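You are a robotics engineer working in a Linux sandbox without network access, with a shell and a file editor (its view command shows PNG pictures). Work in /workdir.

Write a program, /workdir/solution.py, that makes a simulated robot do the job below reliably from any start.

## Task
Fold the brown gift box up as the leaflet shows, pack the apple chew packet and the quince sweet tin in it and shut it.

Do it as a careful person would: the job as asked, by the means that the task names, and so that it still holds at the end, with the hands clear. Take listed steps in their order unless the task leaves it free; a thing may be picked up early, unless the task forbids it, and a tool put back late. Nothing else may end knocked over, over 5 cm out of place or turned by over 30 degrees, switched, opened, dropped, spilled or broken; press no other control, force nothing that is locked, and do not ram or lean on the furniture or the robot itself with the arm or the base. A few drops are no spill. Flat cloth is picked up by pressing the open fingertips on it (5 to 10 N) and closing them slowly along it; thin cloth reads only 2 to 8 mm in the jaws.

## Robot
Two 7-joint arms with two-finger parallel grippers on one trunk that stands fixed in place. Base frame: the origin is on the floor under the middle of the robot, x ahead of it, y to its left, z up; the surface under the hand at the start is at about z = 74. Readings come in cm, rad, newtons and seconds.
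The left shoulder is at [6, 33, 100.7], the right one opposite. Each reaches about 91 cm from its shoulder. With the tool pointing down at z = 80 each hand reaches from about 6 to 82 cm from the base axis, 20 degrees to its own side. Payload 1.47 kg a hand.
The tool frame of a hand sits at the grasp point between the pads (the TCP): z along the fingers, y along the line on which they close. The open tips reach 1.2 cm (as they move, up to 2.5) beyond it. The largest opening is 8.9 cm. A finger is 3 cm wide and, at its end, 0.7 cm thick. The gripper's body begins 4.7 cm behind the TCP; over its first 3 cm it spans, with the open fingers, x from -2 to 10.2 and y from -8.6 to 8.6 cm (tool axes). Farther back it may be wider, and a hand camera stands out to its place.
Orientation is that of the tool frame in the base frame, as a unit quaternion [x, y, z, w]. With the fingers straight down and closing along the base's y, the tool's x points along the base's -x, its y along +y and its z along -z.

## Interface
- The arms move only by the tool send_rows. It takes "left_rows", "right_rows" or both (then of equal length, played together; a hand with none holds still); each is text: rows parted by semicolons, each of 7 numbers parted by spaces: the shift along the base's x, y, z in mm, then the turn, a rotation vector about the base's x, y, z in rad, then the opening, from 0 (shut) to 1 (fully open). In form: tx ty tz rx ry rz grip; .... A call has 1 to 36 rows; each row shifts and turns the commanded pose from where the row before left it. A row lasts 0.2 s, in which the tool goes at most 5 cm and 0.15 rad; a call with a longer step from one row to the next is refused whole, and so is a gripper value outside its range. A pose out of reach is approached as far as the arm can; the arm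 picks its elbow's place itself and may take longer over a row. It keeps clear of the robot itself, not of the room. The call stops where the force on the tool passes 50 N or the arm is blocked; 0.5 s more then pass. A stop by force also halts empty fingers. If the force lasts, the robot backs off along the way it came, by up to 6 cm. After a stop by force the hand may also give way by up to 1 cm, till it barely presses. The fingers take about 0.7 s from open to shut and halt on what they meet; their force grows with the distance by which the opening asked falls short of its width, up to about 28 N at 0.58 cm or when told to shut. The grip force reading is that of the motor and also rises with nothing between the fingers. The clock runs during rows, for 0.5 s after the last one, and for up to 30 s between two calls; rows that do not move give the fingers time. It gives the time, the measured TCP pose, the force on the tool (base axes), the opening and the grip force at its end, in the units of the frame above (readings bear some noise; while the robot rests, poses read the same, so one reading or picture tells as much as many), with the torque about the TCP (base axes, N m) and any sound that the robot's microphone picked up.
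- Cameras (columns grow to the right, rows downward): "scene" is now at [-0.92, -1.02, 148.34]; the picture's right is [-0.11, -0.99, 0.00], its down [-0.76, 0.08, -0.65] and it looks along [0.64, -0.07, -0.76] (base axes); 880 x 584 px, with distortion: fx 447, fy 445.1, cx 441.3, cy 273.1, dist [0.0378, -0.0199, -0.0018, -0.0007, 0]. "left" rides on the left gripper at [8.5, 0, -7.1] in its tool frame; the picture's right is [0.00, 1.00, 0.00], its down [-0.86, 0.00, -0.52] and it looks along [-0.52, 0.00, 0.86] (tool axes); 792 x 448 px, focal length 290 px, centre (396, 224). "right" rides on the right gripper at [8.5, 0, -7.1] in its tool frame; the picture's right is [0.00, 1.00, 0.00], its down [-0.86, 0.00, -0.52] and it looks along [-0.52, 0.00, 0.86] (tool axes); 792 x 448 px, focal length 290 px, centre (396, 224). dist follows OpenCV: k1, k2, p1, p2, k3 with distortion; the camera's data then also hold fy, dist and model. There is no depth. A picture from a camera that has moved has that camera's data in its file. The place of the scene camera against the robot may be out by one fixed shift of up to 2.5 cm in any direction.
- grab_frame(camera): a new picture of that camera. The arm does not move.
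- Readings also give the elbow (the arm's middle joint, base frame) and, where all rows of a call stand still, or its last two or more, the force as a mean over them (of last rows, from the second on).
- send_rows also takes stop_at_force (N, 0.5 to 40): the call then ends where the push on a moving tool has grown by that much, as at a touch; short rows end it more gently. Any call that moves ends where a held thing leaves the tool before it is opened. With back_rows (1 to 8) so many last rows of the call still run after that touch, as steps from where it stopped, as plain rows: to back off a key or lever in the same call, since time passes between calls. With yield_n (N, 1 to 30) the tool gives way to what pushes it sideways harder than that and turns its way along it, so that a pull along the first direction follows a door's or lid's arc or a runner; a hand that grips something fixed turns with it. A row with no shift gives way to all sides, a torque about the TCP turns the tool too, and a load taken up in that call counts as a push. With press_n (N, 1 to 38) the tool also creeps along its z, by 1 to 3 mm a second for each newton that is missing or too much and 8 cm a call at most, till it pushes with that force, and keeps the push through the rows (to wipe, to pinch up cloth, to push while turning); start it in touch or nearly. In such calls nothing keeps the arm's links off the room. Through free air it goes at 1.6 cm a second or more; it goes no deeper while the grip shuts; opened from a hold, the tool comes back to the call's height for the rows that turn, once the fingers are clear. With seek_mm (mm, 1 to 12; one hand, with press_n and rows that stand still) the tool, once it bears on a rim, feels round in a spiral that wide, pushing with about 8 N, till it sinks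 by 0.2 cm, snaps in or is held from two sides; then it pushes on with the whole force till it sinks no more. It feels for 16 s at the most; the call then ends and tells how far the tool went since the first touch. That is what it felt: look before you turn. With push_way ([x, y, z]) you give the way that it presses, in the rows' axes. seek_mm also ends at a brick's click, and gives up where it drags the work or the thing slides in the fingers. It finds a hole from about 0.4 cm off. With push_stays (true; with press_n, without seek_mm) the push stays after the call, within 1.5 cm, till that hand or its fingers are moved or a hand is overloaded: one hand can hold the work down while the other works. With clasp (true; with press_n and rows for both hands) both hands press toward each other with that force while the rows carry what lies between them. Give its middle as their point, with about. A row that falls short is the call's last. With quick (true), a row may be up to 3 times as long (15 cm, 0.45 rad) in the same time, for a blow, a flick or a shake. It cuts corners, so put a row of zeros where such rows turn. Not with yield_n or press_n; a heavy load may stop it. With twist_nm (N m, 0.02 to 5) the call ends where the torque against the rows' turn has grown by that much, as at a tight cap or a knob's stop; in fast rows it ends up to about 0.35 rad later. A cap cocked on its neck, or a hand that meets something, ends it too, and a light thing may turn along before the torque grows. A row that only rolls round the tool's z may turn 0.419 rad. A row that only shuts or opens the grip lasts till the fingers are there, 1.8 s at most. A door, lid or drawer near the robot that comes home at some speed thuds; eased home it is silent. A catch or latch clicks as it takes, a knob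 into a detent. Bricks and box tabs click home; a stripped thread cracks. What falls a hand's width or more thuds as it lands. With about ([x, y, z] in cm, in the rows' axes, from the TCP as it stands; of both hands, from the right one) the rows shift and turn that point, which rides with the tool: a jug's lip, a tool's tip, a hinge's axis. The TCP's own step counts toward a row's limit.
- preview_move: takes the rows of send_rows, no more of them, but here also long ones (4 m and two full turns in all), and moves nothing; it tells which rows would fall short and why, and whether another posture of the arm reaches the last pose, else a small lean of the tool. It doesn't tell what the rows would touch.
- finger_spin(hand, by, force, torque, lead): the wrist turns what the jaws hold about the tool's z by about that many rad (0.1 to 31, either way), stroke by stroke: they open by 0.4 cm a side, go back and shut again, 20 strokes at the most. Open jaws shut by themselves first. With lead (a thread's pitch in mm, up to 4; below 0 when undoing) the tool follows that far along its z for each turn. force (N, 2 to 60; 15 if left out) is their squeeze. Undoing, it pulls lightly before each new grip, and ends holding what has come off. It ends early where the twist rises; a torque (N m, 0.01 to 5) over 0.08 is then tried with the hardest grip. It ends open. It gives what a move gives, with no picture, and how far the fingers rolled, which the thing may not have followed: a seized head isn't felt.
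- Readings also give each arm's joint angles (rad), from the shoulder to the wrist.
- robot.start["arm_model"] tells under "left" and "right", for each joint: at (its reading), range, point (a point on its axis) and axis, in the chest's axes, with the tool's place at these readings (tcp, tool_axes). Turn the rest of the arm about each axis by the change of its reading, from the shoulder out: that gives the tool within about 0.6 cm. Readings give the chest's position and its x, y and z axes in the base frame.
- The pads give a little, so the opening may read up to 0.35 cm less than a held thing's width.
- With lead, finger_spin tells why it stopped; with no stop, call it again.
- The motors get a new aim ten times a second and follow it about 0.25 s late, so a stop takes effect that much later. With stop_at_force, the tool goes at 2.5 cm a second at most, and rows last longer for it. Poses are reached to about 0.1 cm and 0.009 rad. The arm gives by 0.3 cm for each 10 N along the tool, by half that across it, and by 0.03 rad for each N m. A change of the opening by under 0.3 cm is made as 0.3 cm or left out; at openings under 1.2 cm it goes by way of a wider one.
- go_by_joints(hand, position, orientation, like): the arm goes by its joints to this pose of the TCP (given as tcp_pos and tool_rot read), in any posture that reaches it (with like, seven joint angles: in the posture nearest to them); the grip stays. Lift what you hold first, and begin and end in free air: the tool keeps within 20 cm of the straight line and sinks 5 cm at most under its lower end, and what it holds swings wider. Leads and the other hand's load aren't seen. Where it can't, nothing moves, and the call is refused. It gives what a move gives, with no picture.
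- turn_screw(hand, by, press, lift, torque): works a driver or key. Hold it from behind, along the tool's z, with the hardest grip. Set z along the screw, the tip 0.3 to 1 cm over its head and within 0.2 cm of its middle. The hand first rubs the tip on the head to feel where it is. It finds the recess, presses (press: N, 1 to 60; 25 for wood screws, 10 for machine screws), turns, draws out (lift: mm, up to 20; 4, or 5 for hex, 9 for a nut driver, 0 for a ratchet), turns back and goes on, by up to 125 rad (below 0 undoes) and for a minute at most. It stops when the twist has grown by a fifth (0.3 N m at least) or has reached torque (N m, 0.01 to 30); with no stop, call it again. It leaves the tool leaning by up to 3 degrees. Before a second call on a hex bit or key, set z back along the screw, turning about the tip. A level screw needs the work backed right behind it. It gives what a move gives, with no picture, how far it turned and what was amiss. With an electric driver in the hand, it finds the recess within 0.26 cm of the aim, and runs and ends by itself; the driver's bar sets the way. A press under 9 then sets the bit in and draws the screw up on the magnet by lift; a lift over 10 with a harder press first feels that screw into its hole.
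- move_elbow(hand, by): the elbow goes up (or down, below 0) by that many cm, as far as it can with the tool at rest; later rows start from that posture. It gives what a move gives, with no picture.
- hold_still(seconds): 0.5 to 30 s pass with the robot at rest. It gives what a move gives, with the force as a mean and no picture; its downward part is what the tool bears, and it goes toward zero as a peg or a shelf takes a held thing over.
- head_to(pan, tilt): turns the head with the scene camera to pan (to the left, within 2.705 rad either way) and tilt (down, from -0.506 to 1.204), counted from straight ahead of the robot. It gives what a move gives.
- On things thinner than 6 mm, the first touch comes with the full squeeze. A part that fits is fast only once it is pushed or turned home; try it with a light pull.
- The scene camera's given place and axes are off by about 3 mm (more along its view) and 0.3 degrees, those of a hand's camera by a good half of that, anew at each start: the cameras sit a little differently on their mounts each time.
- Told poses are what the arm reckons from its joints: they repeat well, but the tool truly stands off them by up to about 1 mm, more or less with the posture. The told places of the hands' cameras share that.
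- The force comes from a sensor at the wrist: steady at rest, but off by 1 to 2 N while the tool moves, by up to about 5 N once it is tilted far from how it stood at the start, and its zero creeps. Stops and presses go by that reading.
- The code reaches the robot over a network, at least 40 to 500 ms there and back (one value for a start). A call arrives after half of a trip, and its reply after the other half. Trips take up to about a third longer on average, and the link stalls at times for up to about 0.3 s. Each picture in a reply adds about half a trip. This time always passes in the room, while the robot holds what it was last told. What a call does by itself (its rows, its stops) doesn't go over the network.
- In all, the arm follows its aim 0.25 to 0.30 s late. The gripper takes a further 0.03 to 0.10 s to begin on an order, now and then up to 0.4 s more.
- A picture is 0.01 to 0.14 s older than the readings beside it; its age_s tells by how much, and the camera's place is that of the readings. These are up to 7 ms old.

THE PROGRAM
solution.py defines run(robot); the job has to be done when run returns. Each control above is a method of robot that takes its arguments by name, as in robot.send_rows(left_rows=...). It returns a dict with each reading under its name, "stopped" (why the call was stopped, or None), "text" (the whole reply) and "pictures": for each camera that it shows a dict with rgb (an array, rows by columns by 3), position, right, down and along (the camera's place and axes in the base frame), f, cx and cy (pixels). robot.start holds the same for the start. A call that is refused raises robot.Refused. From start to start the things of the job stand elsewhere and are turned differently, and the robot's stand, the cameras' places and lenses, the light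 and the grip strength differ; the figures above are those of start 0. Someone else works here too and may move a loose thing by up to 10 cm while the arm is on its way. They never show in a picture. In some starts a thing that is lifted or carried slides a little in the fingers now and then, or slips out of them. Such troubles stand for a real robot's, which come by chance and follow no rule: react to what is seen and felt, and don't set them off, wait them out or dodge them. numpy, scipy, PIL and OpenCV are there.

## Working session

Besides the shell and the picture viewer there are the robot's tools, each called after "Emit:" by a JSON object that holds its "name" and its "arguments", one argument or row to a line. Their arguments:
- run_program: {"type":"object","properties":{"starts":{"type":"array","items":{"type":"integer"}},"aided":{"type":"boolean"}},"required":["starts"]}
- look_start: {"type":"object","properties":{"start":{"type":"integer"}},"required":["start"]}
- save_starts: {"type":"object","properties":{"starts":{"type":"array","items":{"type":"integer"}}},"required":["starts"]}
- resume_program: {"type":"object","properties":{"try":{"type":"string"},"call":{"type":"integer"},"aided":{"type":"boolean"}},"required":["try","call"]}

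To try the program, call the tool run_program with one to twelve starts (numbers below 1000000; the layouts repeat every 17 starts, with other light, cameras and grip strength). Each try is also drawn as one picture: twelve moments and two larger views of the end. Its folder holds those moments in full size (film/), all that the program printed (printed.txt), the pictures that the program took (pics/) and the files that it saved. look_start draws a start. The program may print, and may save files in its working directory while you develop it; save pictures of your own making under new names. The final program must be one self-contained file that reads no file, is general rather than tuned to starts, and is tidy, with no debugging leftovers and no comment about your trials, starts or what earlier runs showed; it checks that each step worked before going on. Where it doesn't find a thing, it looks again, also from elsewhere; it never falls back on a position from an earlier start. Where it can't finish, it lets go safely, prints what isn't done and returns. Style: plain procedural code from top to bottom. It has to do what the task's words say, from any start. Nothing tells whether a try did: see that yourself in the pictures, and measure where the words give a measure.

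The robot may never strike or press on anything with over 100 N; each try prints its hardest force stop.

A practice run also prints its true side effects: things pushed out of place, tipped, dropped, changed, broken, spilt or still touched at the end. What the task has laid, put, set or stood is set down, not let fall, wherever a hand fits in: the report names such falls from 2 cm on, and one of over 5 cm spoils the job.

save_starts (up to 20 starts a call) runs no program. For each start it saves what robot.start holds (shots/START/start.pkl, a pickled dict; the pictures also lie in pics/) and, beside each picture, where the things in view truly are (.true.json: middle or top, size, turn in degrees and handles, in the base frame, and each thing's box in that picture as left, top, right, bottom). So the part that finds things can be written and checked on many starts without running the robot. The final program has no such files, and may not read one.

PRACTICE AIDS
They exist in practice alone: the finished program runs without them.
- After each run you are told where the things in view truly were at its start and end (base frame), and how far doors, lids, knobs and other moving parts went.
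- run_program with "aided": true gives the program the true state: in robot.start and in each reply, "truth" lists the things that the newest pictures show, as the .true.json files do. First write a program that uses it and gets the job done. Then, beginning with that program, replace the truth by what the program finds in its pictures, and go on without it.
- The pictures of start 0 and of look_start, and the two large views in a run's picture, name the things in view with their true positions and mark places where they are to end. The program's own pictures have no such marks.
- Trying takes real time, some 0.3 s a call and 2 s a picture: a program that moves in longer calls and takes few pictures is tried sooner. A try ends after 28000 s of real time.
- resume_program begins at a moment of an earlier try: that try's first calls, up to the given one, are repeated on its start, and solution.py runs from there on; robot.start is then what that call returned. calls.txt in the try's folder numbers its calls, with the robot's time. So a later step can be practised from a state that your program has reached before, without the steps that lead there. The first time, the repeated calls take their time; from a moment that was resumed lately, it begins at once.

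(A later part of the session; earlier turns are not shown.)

```bash
cd /workdir && cp main.py solution.py && wc -l solution.py && python -c "import ast;ast.parse(open('solution.py').read())"
```

```text
1167 solution.py
```

```bash
cd /workdir && sed -n 1,420p solution.py
```

```text
"""Fold the gift box, pack the packet and the tin in it, and shut it.

Lengths are in cm and angles in degrees. The box frame has its origin on the table under the middle of the
base panel, with u toward the lid, v to the left and z up. A pose is (position, rotation, opening).
Folded card springs back, so each crease is bent well beyond its angle and held there a while.
"""
import re

import cv2
import numpy as np
from scipy.spatial.transform import Rotation

X, Y, Z = np.eye(3)
HANDS = ('left', 'right')
SIDE = {'left': 1, 'right': -1}
OTHER = {'left': 'right', 'right': 'left'}
TABLE = 74.0
FULLY_OPEN = 8.88
CAMERA_PLACE = np.array([8.5, 0, -7.1])
CAMERA_AXES = np.array([[0, 1, 0], [-.8555, 0, -.5178], [-.5178, 0, .8555]])
WRIST_BENT_UP = [1.4, .6, -.7, 2.8, 0, -1, -.6]
FINGERTIP = np.array([[x * i, y * j, z] for x, y, z in ((1.5, .47, 0), (.8, 1.25, -.7))
                      for i in (1, -1) for j in (1, -1)])

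CARD = .28
MID = CARD / 2
FRONT_CREASE = np.array([-5.41, 0, MID])
BACK_CREASE = np.array([5.41, 0, MID])
LID_CREASE = np.array([5.41, 0, 6.25])
LID_LENGTH = 10.51
SIDE_CREASE = 8.84

GRID_X, GRID_Y = np.arange(30, 95, .1), np.arange(-60, 60, .1)
ITEM_HEIGHT = 1.8
ITEMS = {
    'apple chew packet': {'size': (11, 5.4), 'label': (10.2, 4.6), 'border': 'green',
                          'tints': (.2, .12, .06, .02, -.02)},
    'quince sweet tin': {'size': (9.6, 5.6), 'label': (7.7, 4), 'border': 'yellow',
                         'tints': (.62, .47, .37, .3, .22, .16)}}

S = {}


# ---------------------------------------------------------------- geometry

def sin(degrees):
    return np.sin(np.radians(degrees))


def cos(degrees):
    return np.cos(np.radians(degrees))


def unit(vector):
    return np.asarray(vector, float) / np.linalg.norm(vector)


def rot(axis, degrees):
    return Rotation.from_rotvec(unit(axis) * np.radians(degrees)).as_matrix()


def heading(vector):
    return np.degrees(np.arctan2(vector[1], vector[0]))


def require(condition, complaint):
    if not condition:
        raise RuntimeError(complaint)


# ---------------------------------------------------------------- model of the box, and pictures

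def blank_panels():
    """The flat blank: name -> (parent, outline in the box frame, of which the first side is the crease)."""
    def mirrored(half):
        return [(half[0][0], -half[0][1])] + half + [(u, -v) for u, v in half[:0:-1]]
    panels = {
        'base': (None, mirrored([(-5.41, 8.84), (5.41, 8.84)])),
        'front': ('base', mirrored([(-5.41, -8.5), (-11.45, -8.5)])),
        'back': ('base', mirrored([(5.41, 8.5), (11.52, 8.5)])),
        'lid': ('back', mirrored([(11.52, 7.71), (22.03, 7.71)])),
        'flap': ('lid', mirrored([(22.03, 7.3), (25.6, 7.3), (27, 6.7), (27.6, 5.3)]))}
    ear = [(5.68, 8.5), (11.33, 8.5), (11.15, 11), (9.75, 13.5), (5.68, 13.5)]
    wing = [(11.78, 7.71), (21.5, 7.71), (19.7, 13), (16.3, 13), (14.8, 12), (13.4, 10.7), (12.3, 9.4)]
    for h, s in SIDE.items():
        for name, parent, outline in (
                ('front ear', 'front', [(-u, v) for u, v in ear]), ('back ear', 'back', ear), ('wing', 'lid', wing),
                ('outer', 'base', [(-5.55, 8.84), (5.55, 8.84), (5.55, 14.94), (-5.55, 14.94)]),
                ('top', h + ' outer', [(-5.2, 14.94), (5.2, 14.94), (5.2, 15.63), (-5.2, 15.63)]),
                ('inner', h + ' top', [(-4.8, 15.63), (4.8, 15.63), (4.8, 21.7), (-4.8, 21.7)])):
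            panels[h + ' ' + name] = (parent, [(u, v * s) for u, v in outline])
    return panels


PANELS = blank_panels()


def folded_panels(angles):
    """Each panel's outline and the normal of its inner face (box frame), with the creases at these angles."""
    frames, panels = {None: (np.eye(3), np.zeros(3))}, {}
    for name, (parent, outline) in PANELS.items():
        flat = np.array([(u, v, MID) for u, v in outline])
        a, b, c = flat[:3]
        T = rot((b - a) * np.cross(b - a, c - a)[2], angles.get(name, 0))
        R, p = frames[parent]
        R, p = frames[name] = R @ T, p + R @ (a - T @ a)
        panels[name] = flat @ R.T + p, R[:, 2]
    return panels


def visible_edges(angles, eye, names):
    """Points on those edges of the named panels that this eye sees, and the edges' directions (box frame)."""
    panels = folded_panels(angles)
    points, ways, lifts = [], [], []
    for name in names:
        corners, normal = panels[name]
        creases = [panels[n][0][:2] for n, (parent, _) in PANELS.items() if parent == name]
        for i, (a, b) in enumerate(zip(corners, np.roll(corners, -1, 0))):
            if any(np.linalg.norm(np.cross([a - c, b - c], unit(d - c))) < .05 for c, d in creases):
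                continue
            if i == 0 and abs(angles.get(name, 0)) < 20:
                continue
            way, lift = unit(b - a), MID * np.sign((eye - a) @ normal) * normal
            n = int(np.ceil(np.linalg.norm(b - a) / .5))
            points += [a + (b - a) * (k + .5) / n for k in range(n)]
            ways += [way] * n
            lifts += [lift] * n
    points, ways, lifts = np.reshape([points, ways, lifts], (3, -1, 3))
    rays = (eye - points) / np.linalg.norm(eye - points, axis=1, keepdims=True)
    seen = np.ones(len(points), bool)
    for corners, _ in panels.values():
        sides = np.roll(corners, -1, 0) - corners
        normal = unit(np.cross(sides[0], sides[1]))
        t = (corners[0] - points) @ normal / (rays @ normal + 1e-9)
        inside = np.cross(sides, (points + t[:, None] * rays)[:, None] - corners) @ normal > 0
        seen &= ~(inside.all(1) & (t > .3))
    return (points + lifts)[seen], ways[seen]


def project(pic, points):
    axes = np.array([pic['right'], pic['down'], pic['along']])
    x, y, z = np.moveaxis((points - pic['position']) @ axes.T, -1, 0)
    x, y = x / np.maximum(z, 1), y / np.maximum(z, 1)
    k1, k2, p1, p2, k3 = pic.get('dist', np.zeros(5))
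    r2 = np.minimum(x * x + y * y, 3)
    gain = 1 + r2 * (k1 + r2 * (k2 + r2 * k3))
    x, y = x * gain + 2 * p1 * x * y + p2 * (r2 + 2 * x * x), y * gain + 2 * p2 * x * y + p1 * (r2 + 2 * y * y)
    return np.stack([x * pic['f'] + pic['cx'], y * pic.get('fy', pic['f']) + pic['cy']], -1).astype(np.float32)


def edge_maps(pic):
    """For eight directions, how far each pixel of card or wood stands out as an edge; zero on all else."""
    log = np.log(pic['rgb'].astype(np.float32) + 10)
    warmth = cv2.GaussianBlur(log[..., 0] - log[..., 2], (0, 0), 1.2)
    brown = cv2.erode((warmth > .5 * np.quantile(warmth, .8)).astype(np.uint8), np.ones((5, 5)))
    y, x = np.mgrid[-7:8, -7:8]
    maps = []
    for a in np.arange(8) * 22.5:
        along, across = x * cos(a) + y * sin(a), y * cos(a) - x * sin(a)
        step = cv2.filter2D(log, -1, across * np.exp(-across ** 2 / 1.6 - along ** 2 / 10))
        plain = sample = step[::4, ::4][brown[::4, ::4] > 0]
        for _ in range(4):
            whiten = np.linalg.cholesky(np.linalg.inv(np.cov(plain.T) + 1e-6 * np.eye(3))).astype(np.float32)
            size = np.linalg.norm(sample @ whiten, axis=1)
            plain = sample[size <= np.quantile(size, .75)]
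        size = np.linalg.norm(step @ whiten, axis=2)
        edge = size / (size + 6) * brown
        level = cv2.GaussianBlur(edge, (0, 0), 6) / (cv2.GaussianBlur(np.float32(brown), (0, 0), 6) + 1e-3)
        maps.append((edge - level) * brown)
    return np.array(maps)


def edge_support(pic, points, ways, shifts, blur):
    """How well the picture bears out these edges (base frame), for each shift of them; blur is in cm."""
    if not len(points):
        return np.zeros(len(shifts))
    if 'edges' not in pic:
        pic['edges'] = {0: edge_maps(pic)}
    if blur not in pic['edges']:
        sigma = max(.8, blur * pic['f'] / np.linalg.norm(points.mean(0) - pic['position']))
        pic['edges'][blur] = np.vstack([cv2.GaussianBlur(m, (0, 0), sigma) for m in pic['edges'][0]])
    dx, dy = (project(pic, points + .25 * ways) - project(pic, points - .25 * ways)).T
    direction = np.round(np.degrees(np.arctan2(dy, dx)) / 22.5) % 8
    x, y = np.moveaxis(project(pic, points + shifts[:, None]), -1, 0)
    rows = len(pic['rgb'])
    y = np.where((y > 0) & (y < rows - 1), y + direction * rows, -9).astype(np.float32)
    return cv2.remap(pic['edges'][blur], x.copy(), y, cv2.INTER_LINEAR) @ np.minimum(np.hypot(dx, dy), 2.5) / 2.5


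def lineage(name):
    return [name] + lineage(PANELS[name][0]) if name else []


def fit_box(pic, C, R, span, turn, axes=(X, Y)):
    """The box's origin and axes, within span (along the axes) and turn of those given, and their support."""
    angles = S['angles']
    steady = [name for name in PANELS if all(angles.get(n, 0) in (0, 90) for n in lineage(name))]
    for step in (.6, .2, .06):
        points, ways = visible_edges(angles, R.T @ (pic['position'] - C), PANELS if step > .5 else steady)
        ticks = [np.arange(-round(span / step), round(span / step) + 1) * step] * 2
        ticks += [np.arange(-3, 4) * step * 2] * (len(axes) - 2)
        shifts = np.stack(np.meshgrid(*ticks), -1).reshape(-1, len(axes)) @ np.array(axes)
        turns = [rot(Z, i * step * 3) @ R for i in range(-round(turn / step / 3), round(turn / step / 3) + 1)]
        support = np.array([edge_support(pic, C + points @ T.T, ways @ T.T, shifts, step / 2) for T in turns])
        i, j = np.unravel_index(support.argmax(), support.shape)
        C, R, span, turn = C + shifts[j], turns[i], 1.4 * step, 4 * step
    return C, R, support.max() + panel_support(pic, C, R, angles, PANELS)


def panel_support(pic, C, R, angles, names):
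    points, ways = visible_edges(angles, R.T @ (pic['position'] - C), names)
    return edge_support(pic, C + points @ R.T, ways @ R.T, np.zeros((1, 3)), .2)[0]


def fit_crease(pic, C, R, name):
    """The angle of one crease; where the picture leaves it in doubt, angles near the expected one win."""
    moving = [n for n in PANELS if name in lineage(n)]
    trials = np.arange(-41 if name == 'lid' else -11, 97 if name in ('lid', 'back') else 131, 2)
    support = np.array([panel_support(pic, C, R, {**S['angles'], name: a}, moving) for a in trials])
    likely = np.exp(-((trials - S['angles'][name]) / 20) ** 2)
    return trials[(support * (1 + .4 * likely) + 1.5 * likely).argmax()]


def lid_is_shut(pic):
    """Whether the thin frame that is printed on the lid shows just where it does on a shut box."""
    u, v = np.meshgrid(np.arange(-5.3, 5.35, .1), np.arange(-5.5, 5.6, .2), indexing='ij')
    pixels = project(pic, S['C'] + np.dstack([u, v, np.full_like(u, LID_CREASE[2] + MID)]) @ S['R'].T)
    shade = np.log(cv2.remap(pic['rgb'], pixels, None, cv2.INTER_CUBIC).mean((1, 2)) + 1)
    line = np.minimum(shade[:-8], shade[8:]) - shade[4:-4]
    return min(line[:11].max(), line[-11:].max()) > .03


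def overhead(pic, z):
    """The picture's log colours on the level plane at height z: rows along x, columns along y, 1 mm apart."""
    x, y = np.meshgrid(GRID_X, GRID_Y, indexing='ij')
    log = cv2.GaussianBlur(np.log(pic['rgb'].astype(np.float32) + 10), (0, 0), .7)
    pixels = project(pic, np.dstack([x, y, np.full_like(x, z)]))
    return cv2.remap(log, pixels, None, cv2.INTER_LINEAR, borderValue=(np.nan,) * 3)


def table_edge(pics):
    """The x at which the grey floor gives way to the wood."""
    plane = np.hstack([overhead(pic, TABLE)[:, abs(GRID_Y) < 45] for pic in pics])
    warmth = 2 * plane[..., 0] - plane[..., 2]
    rise = np.nan_to_num(np.clip(warmth[6:] - warmth[:-6], -.3, .3)).mean(1)
    rise = np.convolve(rise, np.hanning(9), 'same')
    return GRID_X[3 + rise[GRID_X[3:-3] < 56].argmax()]


def find_item(pic, name, level):
    """The middle and heading of an item that lies at this level, from its label or else its outline; or None."""
    item = ITEMS[name]
    red, green, blue = np.moveaxis(np.nan_to_num(overhead(pic, level + ITEM_HEIGHT)), -1, 0)
    tint = green - red if item['border'] == 'green' else (green - blue - .6 * (red - green)) * (red > green)
    shapes = []
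    for least in item['tints']:
        coloured = np.uint8(tint > least)
        blobs = cv2.findContours(cv2.dilate(coloured, np.ones((5, 5))), cv2.RETR_EXTERNAL, cv2.CHAIN_APPROX_SIMPLE)
        for hull in map(cv2.convexHull, blobs[0]):
            if 4000 < cv2.contourArea(hull) < 13000:
                inside = cv2.erode(cv2.fillConvexPoly(np.zeros_like(coloured), hull, 1), np.ones((7, 7)))
                label = cv2.morphologyEx(inside & (1 - coloured), cv2.MORPH_OPEN, np.ones((3, 3)))
                holes = cv2.findContours(label, cv2.RETR_EXTERNAL, cv2.CHAIN_APPROX_SIMPLE)[0]
                shapes += [(cv2.convexHull(hole), item['label']) for hole in holes]
                if least in item['tints'][:4] and label.sum() < .2 * inside.sum():
                    shapes.append((hull, np.add(item['size'], .7)))
    best, found = .16, None
    for outline, size in shapes:
        corners = cv2.boxPoints(cv2.minAreaRect(outline))[:, ::-1] / 10 + [GRID_X[0], GRID_Y[0]]
        short, long = sorted(np.diff(corners[:3], axis=0), key=np.linalg.norm)
        sides = np.linalg.norm([long, short], axis=1)
        misfit = np.abs(sides / size - 1).max()
        if misfit < best and cv2.contourArea(outline) / 100 > .9 * sides.prod():
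            best, found = misfit, (np.array([*corners.mean(0), level]), heading(long))
    return found


# ---------------------------------------------------------------- poses

def tool(camera_heading, lean=0, lean_heading=0):
    """Fingers down with the camera on that heading; then the hand leans over toward lean_heading."""
    return rot([-sin(lean_heading), cos(lean_heading), 0], lean) @ rot(Z, camera_heading) @ np.diag([1., -1, -1])


def side_tool(hand, lean):
    """The hand leans out to its own side, with the jaws closing along u."""
    return tool(-90 * SIDE[hand], lean, 90 * SIDE[hand])


def tip_reach(opening):
    """How far the fingertips stand beyond the TCP."""
    return np.sqrt(5.5 ** 2 - (opening / 2 - .9) ** 2) - 3.01


def in_base(point):
    return S['C'] + S['R'] @ point


def tips_at(point, R, opening=0):
    """The pose with the middle of the fingertips at this point; point and R are in the box frame."""
    return in_base(point - R[:, 2] * tip_reach(opening)), S['R'] @ R, opening


def pushing(crease, flat, upright, radius, angle, R):
    """Shut fingertips just behind a panel that points along flat at 0 degrees and along upright at 90."""
    normal = upright * cos(angle) - flat * sin(angle)
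    point = crease + radius * (flat * cos(angle) + upright * sin(angle))
    return tips_at(point - normal * ((FINGERTIP @ R.T @ normal).max() + MID), R)


def camera_over(eye, target, up=X):
    along = unit(np.subtract(target, eye))
    right = unit(np.cross(along, up))
    R = Rotation.from_matrix(np.stack([right, np.cross(along, right), along], 1) @ CAMERA_AXES).as_matrix()
    return eye - R @ CAMERA_PLACE, R, FULLY_OPEN


def shifted(pose, u=0, v=0, z=0):
    return pose[0] + S['R'] @ [u, v, z], pose[1], pose[2]


def drawn_back(pose, distance):
    return pose[0] - distance * pose[1][:, 2], pose[1], pose[2]


def opened(pose, opening):
    return pose[0], pose[1], opening


def turned(pose, point, axis, degrees):
    """The pose turned about a line that is given in the box frame."""
    T, point = rot(S['R'] @ axis, degrees), in_base(point)
    return point + T @ (pose[0] - point), T @ pose[1], pose[2]


# ---------------------------------------------------------------- moving the hands

def call(control, **arguments):
    reply = getattr(S['robot'], control)(**arguments)
    S['readings'].update(reply)
    S['clicks'] += str(reply.get('heard')).count('click')
    return reply


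def wait(seconds):
    call('hold_still', seconds=seconds)


def width(hand):
    return S['readings'][hand + '_width']


def here(hand):
    return S['aim'][hand]


def take_reading_as_aim(hand):
    R = Rotation.from_quat(S['readings'][hand + '_tool_rot']).as_matrix()
    S['aim'][hand] = np.array(S['readings'][hand + '_tcp_pos'], float), R, here(hand)[2]


def go(hand, *poses, step=4.0, turn=.13, **options):
    """Go straight from pose to pose, by step cm and turn rad a row at most. Tells whether a touch ended it."""
    S['holds'].setdefault(hand, None)
    aims = [here(hand)]
    for p, R, opening in poses:
        p0, R0, _ = aims[-1]
        twist = Rotation.from_matrix(R @ R0.T).as_rotvec()
        n = int(np.ceil(max(1, np.linalg.norm(p - p0) / step - 1e-3, np.linalg.norm(twist) / turn - 1e-3)))
        aims += [(p0 + (p - p0) * t, Rotation.from_rotvec(twist * t).as_matrix() @ R0, opening)
                 for t in np.arange(1, n + 1) / n]
    batch, rest = aims[:37], aims[37:]
    rows = [(*(b[0] - a[0]) * 10, *Rotation.from_matrix(b[1] @ a[1].T).as_rotvec(), np.clip(b[2] / FULLY_OPEN, 0, 1))
            for a, b in zip(batch, batch[1:])]
    options[hand + '_rows'] = ';'.join(' '.join('%.5f' % x for x in row) for row in rows)
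    reply = call('send_rows', **options)
    S['aim'][hand] = batch[-1]
    fell_short = any('out of reach' in key for key in reply)
    if reply['stopped'] or fell_short:
        take_reading_as_aim(hand)
    if reply['stopped'] and 'left the tool' in reply['stopped']:
        row = re.search(r'row (\d+)', reply['stopped'])
        rest = aims[int(row.group(1)):] if row else aims[-1:]
    elif reply['stopped']:
        require('stop_at_force' in options, 'the %s hand was stopped' % hand)
        return True
    elif fell_short:
        require(np.linalg.norm(here(hand)[0] - batch[-1][0]) < 1.5, 'the %s hand could not reach' % hand)
    return bool(rest) and go(hand, *rest, step=step + .01, turn=turn + .001, **options)


def swing_and_twist(hand, R):
    """The tool's lean, as a rotation vector, and its camera's heading within the range of the last joint."""
    axis = np.cross(R[:, 2], Z)
    swing = axis / max(np.linalg.norm(axis), 1e-9) * np.arccos(np.clip(-R[2, 2], -1, 1))
    middle = -40 * SIDE[hand]
    return swing, (heading(Rotation.from_rotvec(-swing).as_matrix() @ R[:, 0]) - middle + 180) % 360 - 180 + middle


def travel(hand, *poses, **options):
    """Like go, for free air: the tool turns the way round that the last joint allows."""
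    way = [here(hand)]
    for p, R, opening in poses:
        p0, (swing0, twist0), (swing, twist) = way[-1][0], swing_and_twist(hand, way[-1][1]), swing_and_twist(hand, R)
        n = 1 + int(np.hypot(twist - twist0, np.degrees(np.linalg.norm(swing - swing0))) / 21)
        for t in np.arange(1, n + 1) / n:
            lean = Rotation.from_rotvec(swing0 + (swing - swing0) * t).as_matrix()
            way.append((p0 + (p - p0) * t, lean @ tool(twist0 + (twist - twist0) * t), opening))
    go(hand, *way[1:], **options)
    take_reading_as_aim(hand)


def go_by_joints(hand, pose, like=None):
    """Go by the joints, by default into the plain posture with the elbow over the line from shoulder to hand."""
    p, R, _ = pose
    s = SIDE[hand]
    shoulder = -s * np.arctan2(p[1] - 33 * s, p[0] - 6)
    plain = [float(shoulder), -.2, 0, 2.2, 0, 1.2, float(shoulder + s * np.radians(swing_and_twist(hand, R)[1]))]
    call('go_by_joints', hand=hand, position=p.tolist(), orientation=Rotation.from_matrix(R).as_quat().tolist(),
         like=like or plain)
```

```bash
cd /workdir && sed -n 420,800p solution.py
```

```text
         like=like or plain)
    S['holds'].setdefault(hand, None)
    take_reading_as_aim(hand)


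def grip(hand, opening):
    go(hand, opened(here(hand), opening))


def press(hand, force):
    """Press straight down; the push stays until the hand is moved again."""
    go(hand, *[here(hand)] * 3, press_n=force, push_way=[0, 0, -1], push_stays=True)
    take_reading_as_aim(hand)
    S['pressing'].add(hand)


def unload(hand):
    if hand in S['pressing']:
        S['pressing'].remove(hand)
        travel(hand, shifted(here(hand), z=2.6), step=.7)


def park(hand):
    pose = np.array([48., 30 * SIDE[hand], 98]), side_tool(hand, 20), here(hand)[2]
    travel(hand, pose)
    try:
        go_by_joints(hand, pose)
    except S['robot'].Refused:
        print('The %s arm keeps its posture.' % hand)
    del S['holds'][hand]


def release(hand):
    """Let go of whatever the hand holds, back out along the fingers and park."""
    if hand not in S['holds']:
        return
    held, S['holds'][hand] = S['holds'][hand], None
    if held == 'item':
        go(hand, shifted(here(hand), z=TABLE + 2.5 - here(hand)[0][2]), step=.3, stop_at_force=4)
    if held in ('front', 'side', 'item'):
        grip(hand, max(width(hand) + .8, 3.4 if held == 'front' else 2.4))
    unload(hand)
    if here(hand)[0][2] < TABLE + 22:
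        go(hand, drawn_back(here(hand), 8), step=2.5)
    park(hand)


# ---------------------------------------------------------------- looking

def picture(camera):
    pic = dict(call('grab_frame', camera=camera)['pictures'][camera])
    if camera == 'scene':
        T, shift = S['scene error']
        pic.update({axis: T @ pic[axis] for axis in ('right', 'down', 'along')}, position=T @ pic['position'] + shift)
    return pic


def locate(expected=None, camera='scene'):
    """Measure the box's pose and the creases whose expected angles are given. Tells whether the box had moved."""
    S['angles'].update(expected or {})
    pic = picture(camera)
    C, R, support = fit_box(pic, S['C'], S['R'], 1.8, 4)
    far = fit_box(pic, S['C'], S['R'], 13, 20)
    if far[2] > 1.3 * support:
        C, R, support = far
    require(support > 30, 'the box is not to be seen')
    for name in expected or {}:
        S['angles'][name] = fit_crease(pic, C, R, name)
    shift, turn = C - S['C'], heading(S['R'].T @ R[:, 0])
    gain = .5 if np.linalg.norm(shift) < .5 and abs(turn) < 2 else 1
    S['C'], S['R'] = S['C'] + gain * shift, rot(Z, gain * turn) @ S['R']
    return np.linalg.norm(shift) > 1 or abs(turn) > 4


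def search_box():
    """Find the box, with a hand's camera where the scene camera fails."""
    for camera in ('scene',) + HANDS:
        if camera != 'scene':
            travel(camera, camera_over([52, 14 * SIDE[camera], 116], [55, 5 * SIDE[camera], TABLE]))
        try:
            return locate(camera=camera)
        except RuntimeError:
            require(camera != HANDS[-1], 'the box is not to be found')
        finally:
            release(camera)


def approach(hand, *poses):
    """Travel up to the box, and make sure that it still stands where it did."""
    travel(hand, *poses)
    require(not locate(), 'the box has been moved')


def survey():
    """Find the blank and the table's edge, and work out the scene camera's error."""
    call('head_to', pan=0, tilt=.93)
    for x, z in ((55, 110), (59, 115), (51, 106)):
        for hand in sorted(HANDS, key=lambda h: here(h)[0][1] * SIDE[h]):
            go_by_joints(hand, camera_over([x, 17 * SIDE[hand], z], [x + 2, 10 * SIDE[hand], TABLE]))
        pics = [picture(hand) for hand in HANDS]
        S['C'], S['R'], support = max((fit_box(pic, np.array([x, 0, TABLE]), np.eye(3), 17, 40) for pic in pics),
                                      key=lambda fit: fit[2])
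        if support > 70:
            break
    require(support > 70, 'the flat box is not to be found')
    S['edge'] = table_edge(pics)
    S['home'] = np.array([max(54, S['edge'] + 7), 0, TABLE])
    S['sightings'] = {name: find_item(pics[0], name, TABLE) or find_item(pics[1], name, TABLE) for name in ITEMS}
    release('left')

    # Half a turn of the wrist reverses the hand camera's own error, so two such views average it out.
    S['scene error'], pairs = (np.eye(3), np.zeros(3)), []
    spot = np.array([min(S['C'][0], 55), np.clip(S['C'][1], -8, 3), TABLE + 23])
    for camera_heading in (124, -56):
        travel('right', (spot, tool(camera_heading), FULLY_OPEN))
        near, scene = picture('right'), picture('scene')
        C, R, near_support = fit_box(near, S['C'], S['R'], 3, 5)
        c, r, support = fit_box(scene, C, R, 3.6, 2, (scene['right'], scene['down'], scene['along']))
        require(min(near_support, support) > 50, 'the flat box has been moved')
        pairs.append((*C, *c, heading(R[:, 0]), heading(r[:, 0])))
    mean = np.mean(pairs, 0)
    T = rot(Z, mean[6] - mean[7])
    S['C'], S['R'], S['scene error'] = mean[:3], rot(Z, mean[6]), (T, mean[:3] - T @ mean[3:6])


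# ---------------------------------------------------------------- holding the box

def front_jaws(hand, angle, radius, low, high):
    """Jaws over the front wall's plane at this angle, with the pads at low and high off that plane."""
    T = rot(Y, angle - 90)
    point = FRONT_CREASE + [0, 3.6 * SIDE[hand], 0] + T @ [(low + high) / 2, 0, radius]
    return tips_at(point, T @ side_tool(hand, 25), high - low)


def settle_front(hand, angle):
    """Lower the pinched front wall until its crease meets the table, which tells where the crease is."""
    S['holds'][hand], S['angles']['front'] = 'front', angle
    require(.12 < width(hand) < .65, 'the front wall is not in the jaws')
    touched = go(hand, shifted(here(hand), z=-1.2), step=.06, stop_at_force=3)
    u, _, z = S['R'].T @ (here(hand)[0] - in_base(FRONT_CREASE))
    if touched:
        S['C'] = in_base(X * np.clip(u + z * cos(angle) / sin(angle), -.5, .5))
        go(hand, shifted(here(hand), z=.12))


def hold_front(hand):
    if S['holds'].get(hand) == 'front':
        return
    release(hand)
    locate({'front': S['angles']['front']})
    plane = max(S['angles']['front'], 45)
    slant = sin(plane - S['angles']['front'])
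    radius = 2.8 if plane > 55 else 3.6
    low = min(-6.1 * slant - .65, -1.7)
    wide = front_jaws(hand, plane, radius, low, low + 3.4)
    approach(hand, drawn_back(wide, 9))
    go(hand, drawn_back(wide, 4), wide, step=2)
    near = front_jaws(hand, plane, radius, -6.1 * slant - MID - .45, -radius * slant + MID + .45)
    shut = shifted(front_jaws(hand, plane, radius, 0, 0), z=.4)
    go(hand, near, near, near, ((2 * near[0] + shut[0]) / 3, shut[1], 0), shut, shut, step=.7)
    settle_front(hand, plane)


def bend_front(hand, angle):
    start = S['angles']['front']
    turns = np.linspace(0, angle - start, 2 + int(abs(angle - start) / 6))[1:]
    go(hand, *[turned(here(hand), FRONT_CREASE + .1 * Z, Y, turn) for turn in turns])
    S['angles']['front'] = angle


def carry_home(hand):
    p, R, opening = here(hand)
    go(hand, (S['home'] + S['R'].T @ (p - S['C']), S['R'].T @ R, opening), step=1.5, turn=.05)
    S['C'], S['R'] = S['home'], np.eye(3)
    require(width(hand) > .12, 'the box has slipped out of the jaws')


def hold_flat_side(hand):
    """Press on the side wall while it still lies flat."""
    if S['holds'].get(hand) != 'flat':
        release(hand)
        pose = tips_at([0, 17.3 * SIDE[hand], CARD + 1.07], side_tool(hand, 40), 6)
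        approach(hand, shifted(pose, z=8))
        go(hand, shifted(pose, z=.4))
        press(hand, 20)
        S['holds'][hand] = 'flat'


def astride(hand, height, opening, out=0):
    """Fingers on both faces of a side wall, leaning so that the palm is over the wall's top at this height."""
    R = tool(180, 38, 180)
    palm = np.array([-3, (SIDE_CREASE + MID + out - opening / 2) * SIDE[hand], height])
    return in_base(palm - R @ [1.8, 0, -4.7]), S['R'] @ R, opening


def hold_side(hand):
    if S['holds'].get(hand) != 'side':
        release(hand)
        pose = astride(hand, 8.2, 3.5, 1.25)
        approach(hand, drawn_back(pose, 9))
        go(hand, pose, step=2.5)
        pinch_side(hand)


def pinch_side(hand):
    """Shut the jaws on the doubled side wall; its tabs may have to scrape over the floor first."""
    S['holds'][hand] = 'side'
    for _ in range(5):
        grip(hand, 0)
        if width(hand) > 1.3:
            wait(2.5)
        if width(hand) <= 1.3:
            break
        grip(hand, width(hand) + .5)
    require(.7 < width(hand) <= 1.3, 'the %s side wall is not doubled' % hand)


def bring_home():
    """Look for the box, and carry it back if it stands far from the place of work."""
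    search_box()
    if S['angles'] and (np.linalg.norm(S['C'] - S['home']) > 2.5 or abs(heading(S['R'][:, 0])) > 6):
        hand = 'left' if S['C'][1] > 0 else 'right'
        (hold_side if S['angles'].get(hand + ' top') == 90 else hold_front)(hand)
        carry_home(hand)
        release(hand)


# ---------------------------------------------------------------- front and back wall

def drag_to_edge(hand):
    """Slide the blank, by pressing on it, until its front wall overhangs the table's edge."""
    pose = tips_at([.5, 0, CARD + .31], tool(0, 12), 7.5)
    approach(hand, shifted(pose, z=8))
    go(hand, shifted(pose, z=.4))
    press(hand, 9)
    require(not locate(), 'the box has been moved')
    for _ in range(6):
        shift = [S['edge'] + 7.5, 3.6, TABLE] - in_base(3.6 * Y)
        if abs(shift[0]) < .45 and abs(shift[1]) < 2.5:
            return press(hand, 15)
        p, R, opening = here(hand)
        go(hand, (p + shift + .4 * unit(shift), S['R'].T @ R, opening),
           step=1, turn=.04, press_n=9, push_way=[0, 0, -1])
        take_reading_as_aim(hand)
        S['C'], S['R'] = S['C'] + .8 * shift, rot(Z, .6 * heading(S['R'][:, 0]))
        locate()
    raise RuntimeError('the blank did not follow the hand')


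def raise_front():
    """Fork the overhanging front wall, lift it, and carry the blank back onto the table by it."""
    if not S['angles']:
        drag_to_edge('right')
        way = [front_jaws('left', 45, r * cos(45 - a), -r * sin(45 - a) - MID, 4 - r * sin(45 - a) - MID)
               for a, r in np.linspace([-26, 5], [45, 4.2], 9)]
        go_by_joints('left', shifted(way[0], -1, 4, 10), like=WRIST_BENT_UP)
        go('left', shifted(way[0], -3, 0, 1))
        go('left', way[0], step=1.5)
        go('left', *way[1:])
        S['angles']['front'] = 45
        shut = front_jaws('left', 45, 3, 0, 0)
        go('left', *[front_jaws('left', 45, r, -MID, gap - MID) for r, gap in ((3.8, 3), (3.3, 2), *[(3, 1.2)] * 3)],
           shut, shut)
        S['holds']['left'] = 'front'
        release('right')
        go('left', shifted(here('left'), z=.4))
        settle_front('left', 45)
    hold_front('left')
    carry_home('left')
    bend_front('left', 69)
    wait(3)
    bend_front('left', 45)
    release('left')
    locate({'front': 36})
    require(S['angles']['front'] > 20, 'the front wall has not come up')


def raise_back():
    """Tip the lid off the table by pressing the front wall down, get a finger under it and swing it up."""
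    R = side_tool('right', 60)
    under = tips_at([17.3, -10.4, 2.5], R)
    travel('right', shifted(under, 0, -8, 10), shifted(under, 0, -6, 1))
    tipping = [tips_at([-3.91 - 4.3 * cos(a), 2, .33 + 4.3 * sin(a)], tool(180), 5) for a in (48, 36, 24, 12, 0)]
    approach('left', shifted(tipping[0], z=5))
    go('left', *tipping, step=1)
    go('right', under)
    go('left', *tipping[::-1], shifted(tipping[0], z=3), step=1)
    on_base = tips_at([.3, 2, CARD + .63], tool(180, 25, 180), 5)
    travel('left', shifted(on_base, z=7), shifted(on_base, z=3.5))
    go('left', shifted(on_base, z=.2), step=.7)
    press('left', 18)
    way = [pushing(BACK_CREASE - 10.4 * Y, X, Z, 12.3, a, R) for a in np.linspace(22, 102, 19)]
    go('right', *way)
    wait(2)
    go('right', *way[:2:-1], shifted(way[3], v=-7))
    release('left')
    locate({'back': 46, 'front': 28})
    require(S['angles']['back'] > 30, 'the back wall has not come up')


def crease_front():
    hold_front('left')
    carry_home('left')
    bend_front('left', 128)
    wait(6)
    bend_front('left', 78)
    release('left')
    locate({'front': 74})
    require(S['angles']['front'] > 62, 'the front wall does not stay up')


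def crease_back():
    """Push the lid far over the base, nearer and nearer to the back wall so that the lid's crease is spared."""
    hold_flat_side('left')
    keys = np.array([(42, 12, 9.6, 0), (80, 11, 9.6, 0), (112, 9.5, 9.6, 35), (120, 9, 6.8, 35), (130, 7.3, 6.8, 35),
                     (148, 7, 6.8, 25)])
    way = []
    for angle in (*range(35, 112, 7), *range(112, 149, 4)):
        radius, v, pitch = [np.interp(angle, keys[:, 0], column) for column in keys.T[1:]]
        way.append(pushing(BACK_CREASE - v * Y, X, Z, radius, angle, rot(Y, pitch) @ side_tool('right', 60)))
    travel('right', shifted(way[0], 0, -8, 2))
    go('right', shifted(way[0], v=-3), *way)
    wait(7)
    go('right', *way[:4:-1], shifted(way[5], v=-8))
    locate({'back': 82, 'front': 74})
    require(S['angles']['back'] > 69, 'the back wall does not stay up')


# ---------------------------------------------------------------- ears and side walls

def push_flap_in(hand, way):
    """Swing an ear or a wing along this way, hold it there, and back out until it no longer follows."""
    s = SIDE[hand]
    travel(hand, shifted(way[0], 0, 7 * s, 2))
    go(hand, *way, step=2)
    wait(5)
    go(hand, *way[-2:7:-1], shifted(way[8], v=3 * s), shifted(way[8], 0, 12 * s, 2), step=2)


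def fold_ears(hand):
    s = SIDE[hand]
    release(hand)
    hold_flat_side(OTHER[hand])
    for end in (-1, 1):
        crease = np.array([5.7 * end, 8.495 * s, 2.2])
        push_flap_in(hand, [pushing(crease, Y * s, -X * end, radius, angle, side_tool(hand, 60))
                            for angle, radius in np.linspace([-20, 4.3], [145, 3.8], 15)])
    ears = {hand + ' front ear': 82, hand + ' back ear': 82}
    locate({'back': 80, 'front': 72, **ears})
    require(all(S['angles'][ear] > 60 for ear in ears), 'the %s ears do not stay in' % hand)


def side_jaws(hand, inner, lean, opening):
    """The inner fingertip's pad at this place (out, up), the other one farther out and lower."""
    out, up = np.add(inner, opening / 2 * np.array([cos(lean), -sin(lean)]))
    return tips_at([-.8, out * SIDE[hand], up], tool(180, lean, 90 * SIDE[hand]), opening)


def scooping(hand, angle, lean, opening):
    """The inner finger under the side wall, which stands straight at this angle."""
    crease, along, normal = np.array([[SIDE_CREASE, MID], [cos(angle), sin(angle)], [sin(angle), -cos(angle)]])
    back, up = np.array([[sin(lean), cos(lean)], [-cos(lean), sin(lean)]])
    if angle < 90 - lean:
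        return side_jaws(hand, crease + 12.75 * along - 2.3 * back - 1.4 * up, lean, opening)
    depth = max(0, -.47 * up @ normal, -(1.25 * up + .7 * back) @ normal)
    return side_jaws(hand, crease + 10.5 * along + (depth + MID) * normal, lean, opening)


def rolling(hand, angle, outer_height, radius, lean=None):
    """One finger outside the upright outer wall, the other on the inner wall, rolled over by this angle."""
    top = min(.6 * angle, 90)
    crease = np.array([SIDE_CREASE - .685 * sin(top), MID + 6.1 + .685 * cos(top)])
    inner = crease + radius * np.array([-sin(angle), cos(angle)]) + MID * np.array([cos(angle), sin(angle)])
    out, up = [SIDE_CREASE + MID, MID + outer_height] - inner
    return side_jaws(hand, inner, lean or heading([out, -up]), np.hypot(out, up))


def roll_side_over(hand):
    """The other hand tips the box so that a finger gets under the side wall, which then goes up and over the ears."""
    s, other = SIDE[hand], OTHER[hand]
    level = here(other)
```

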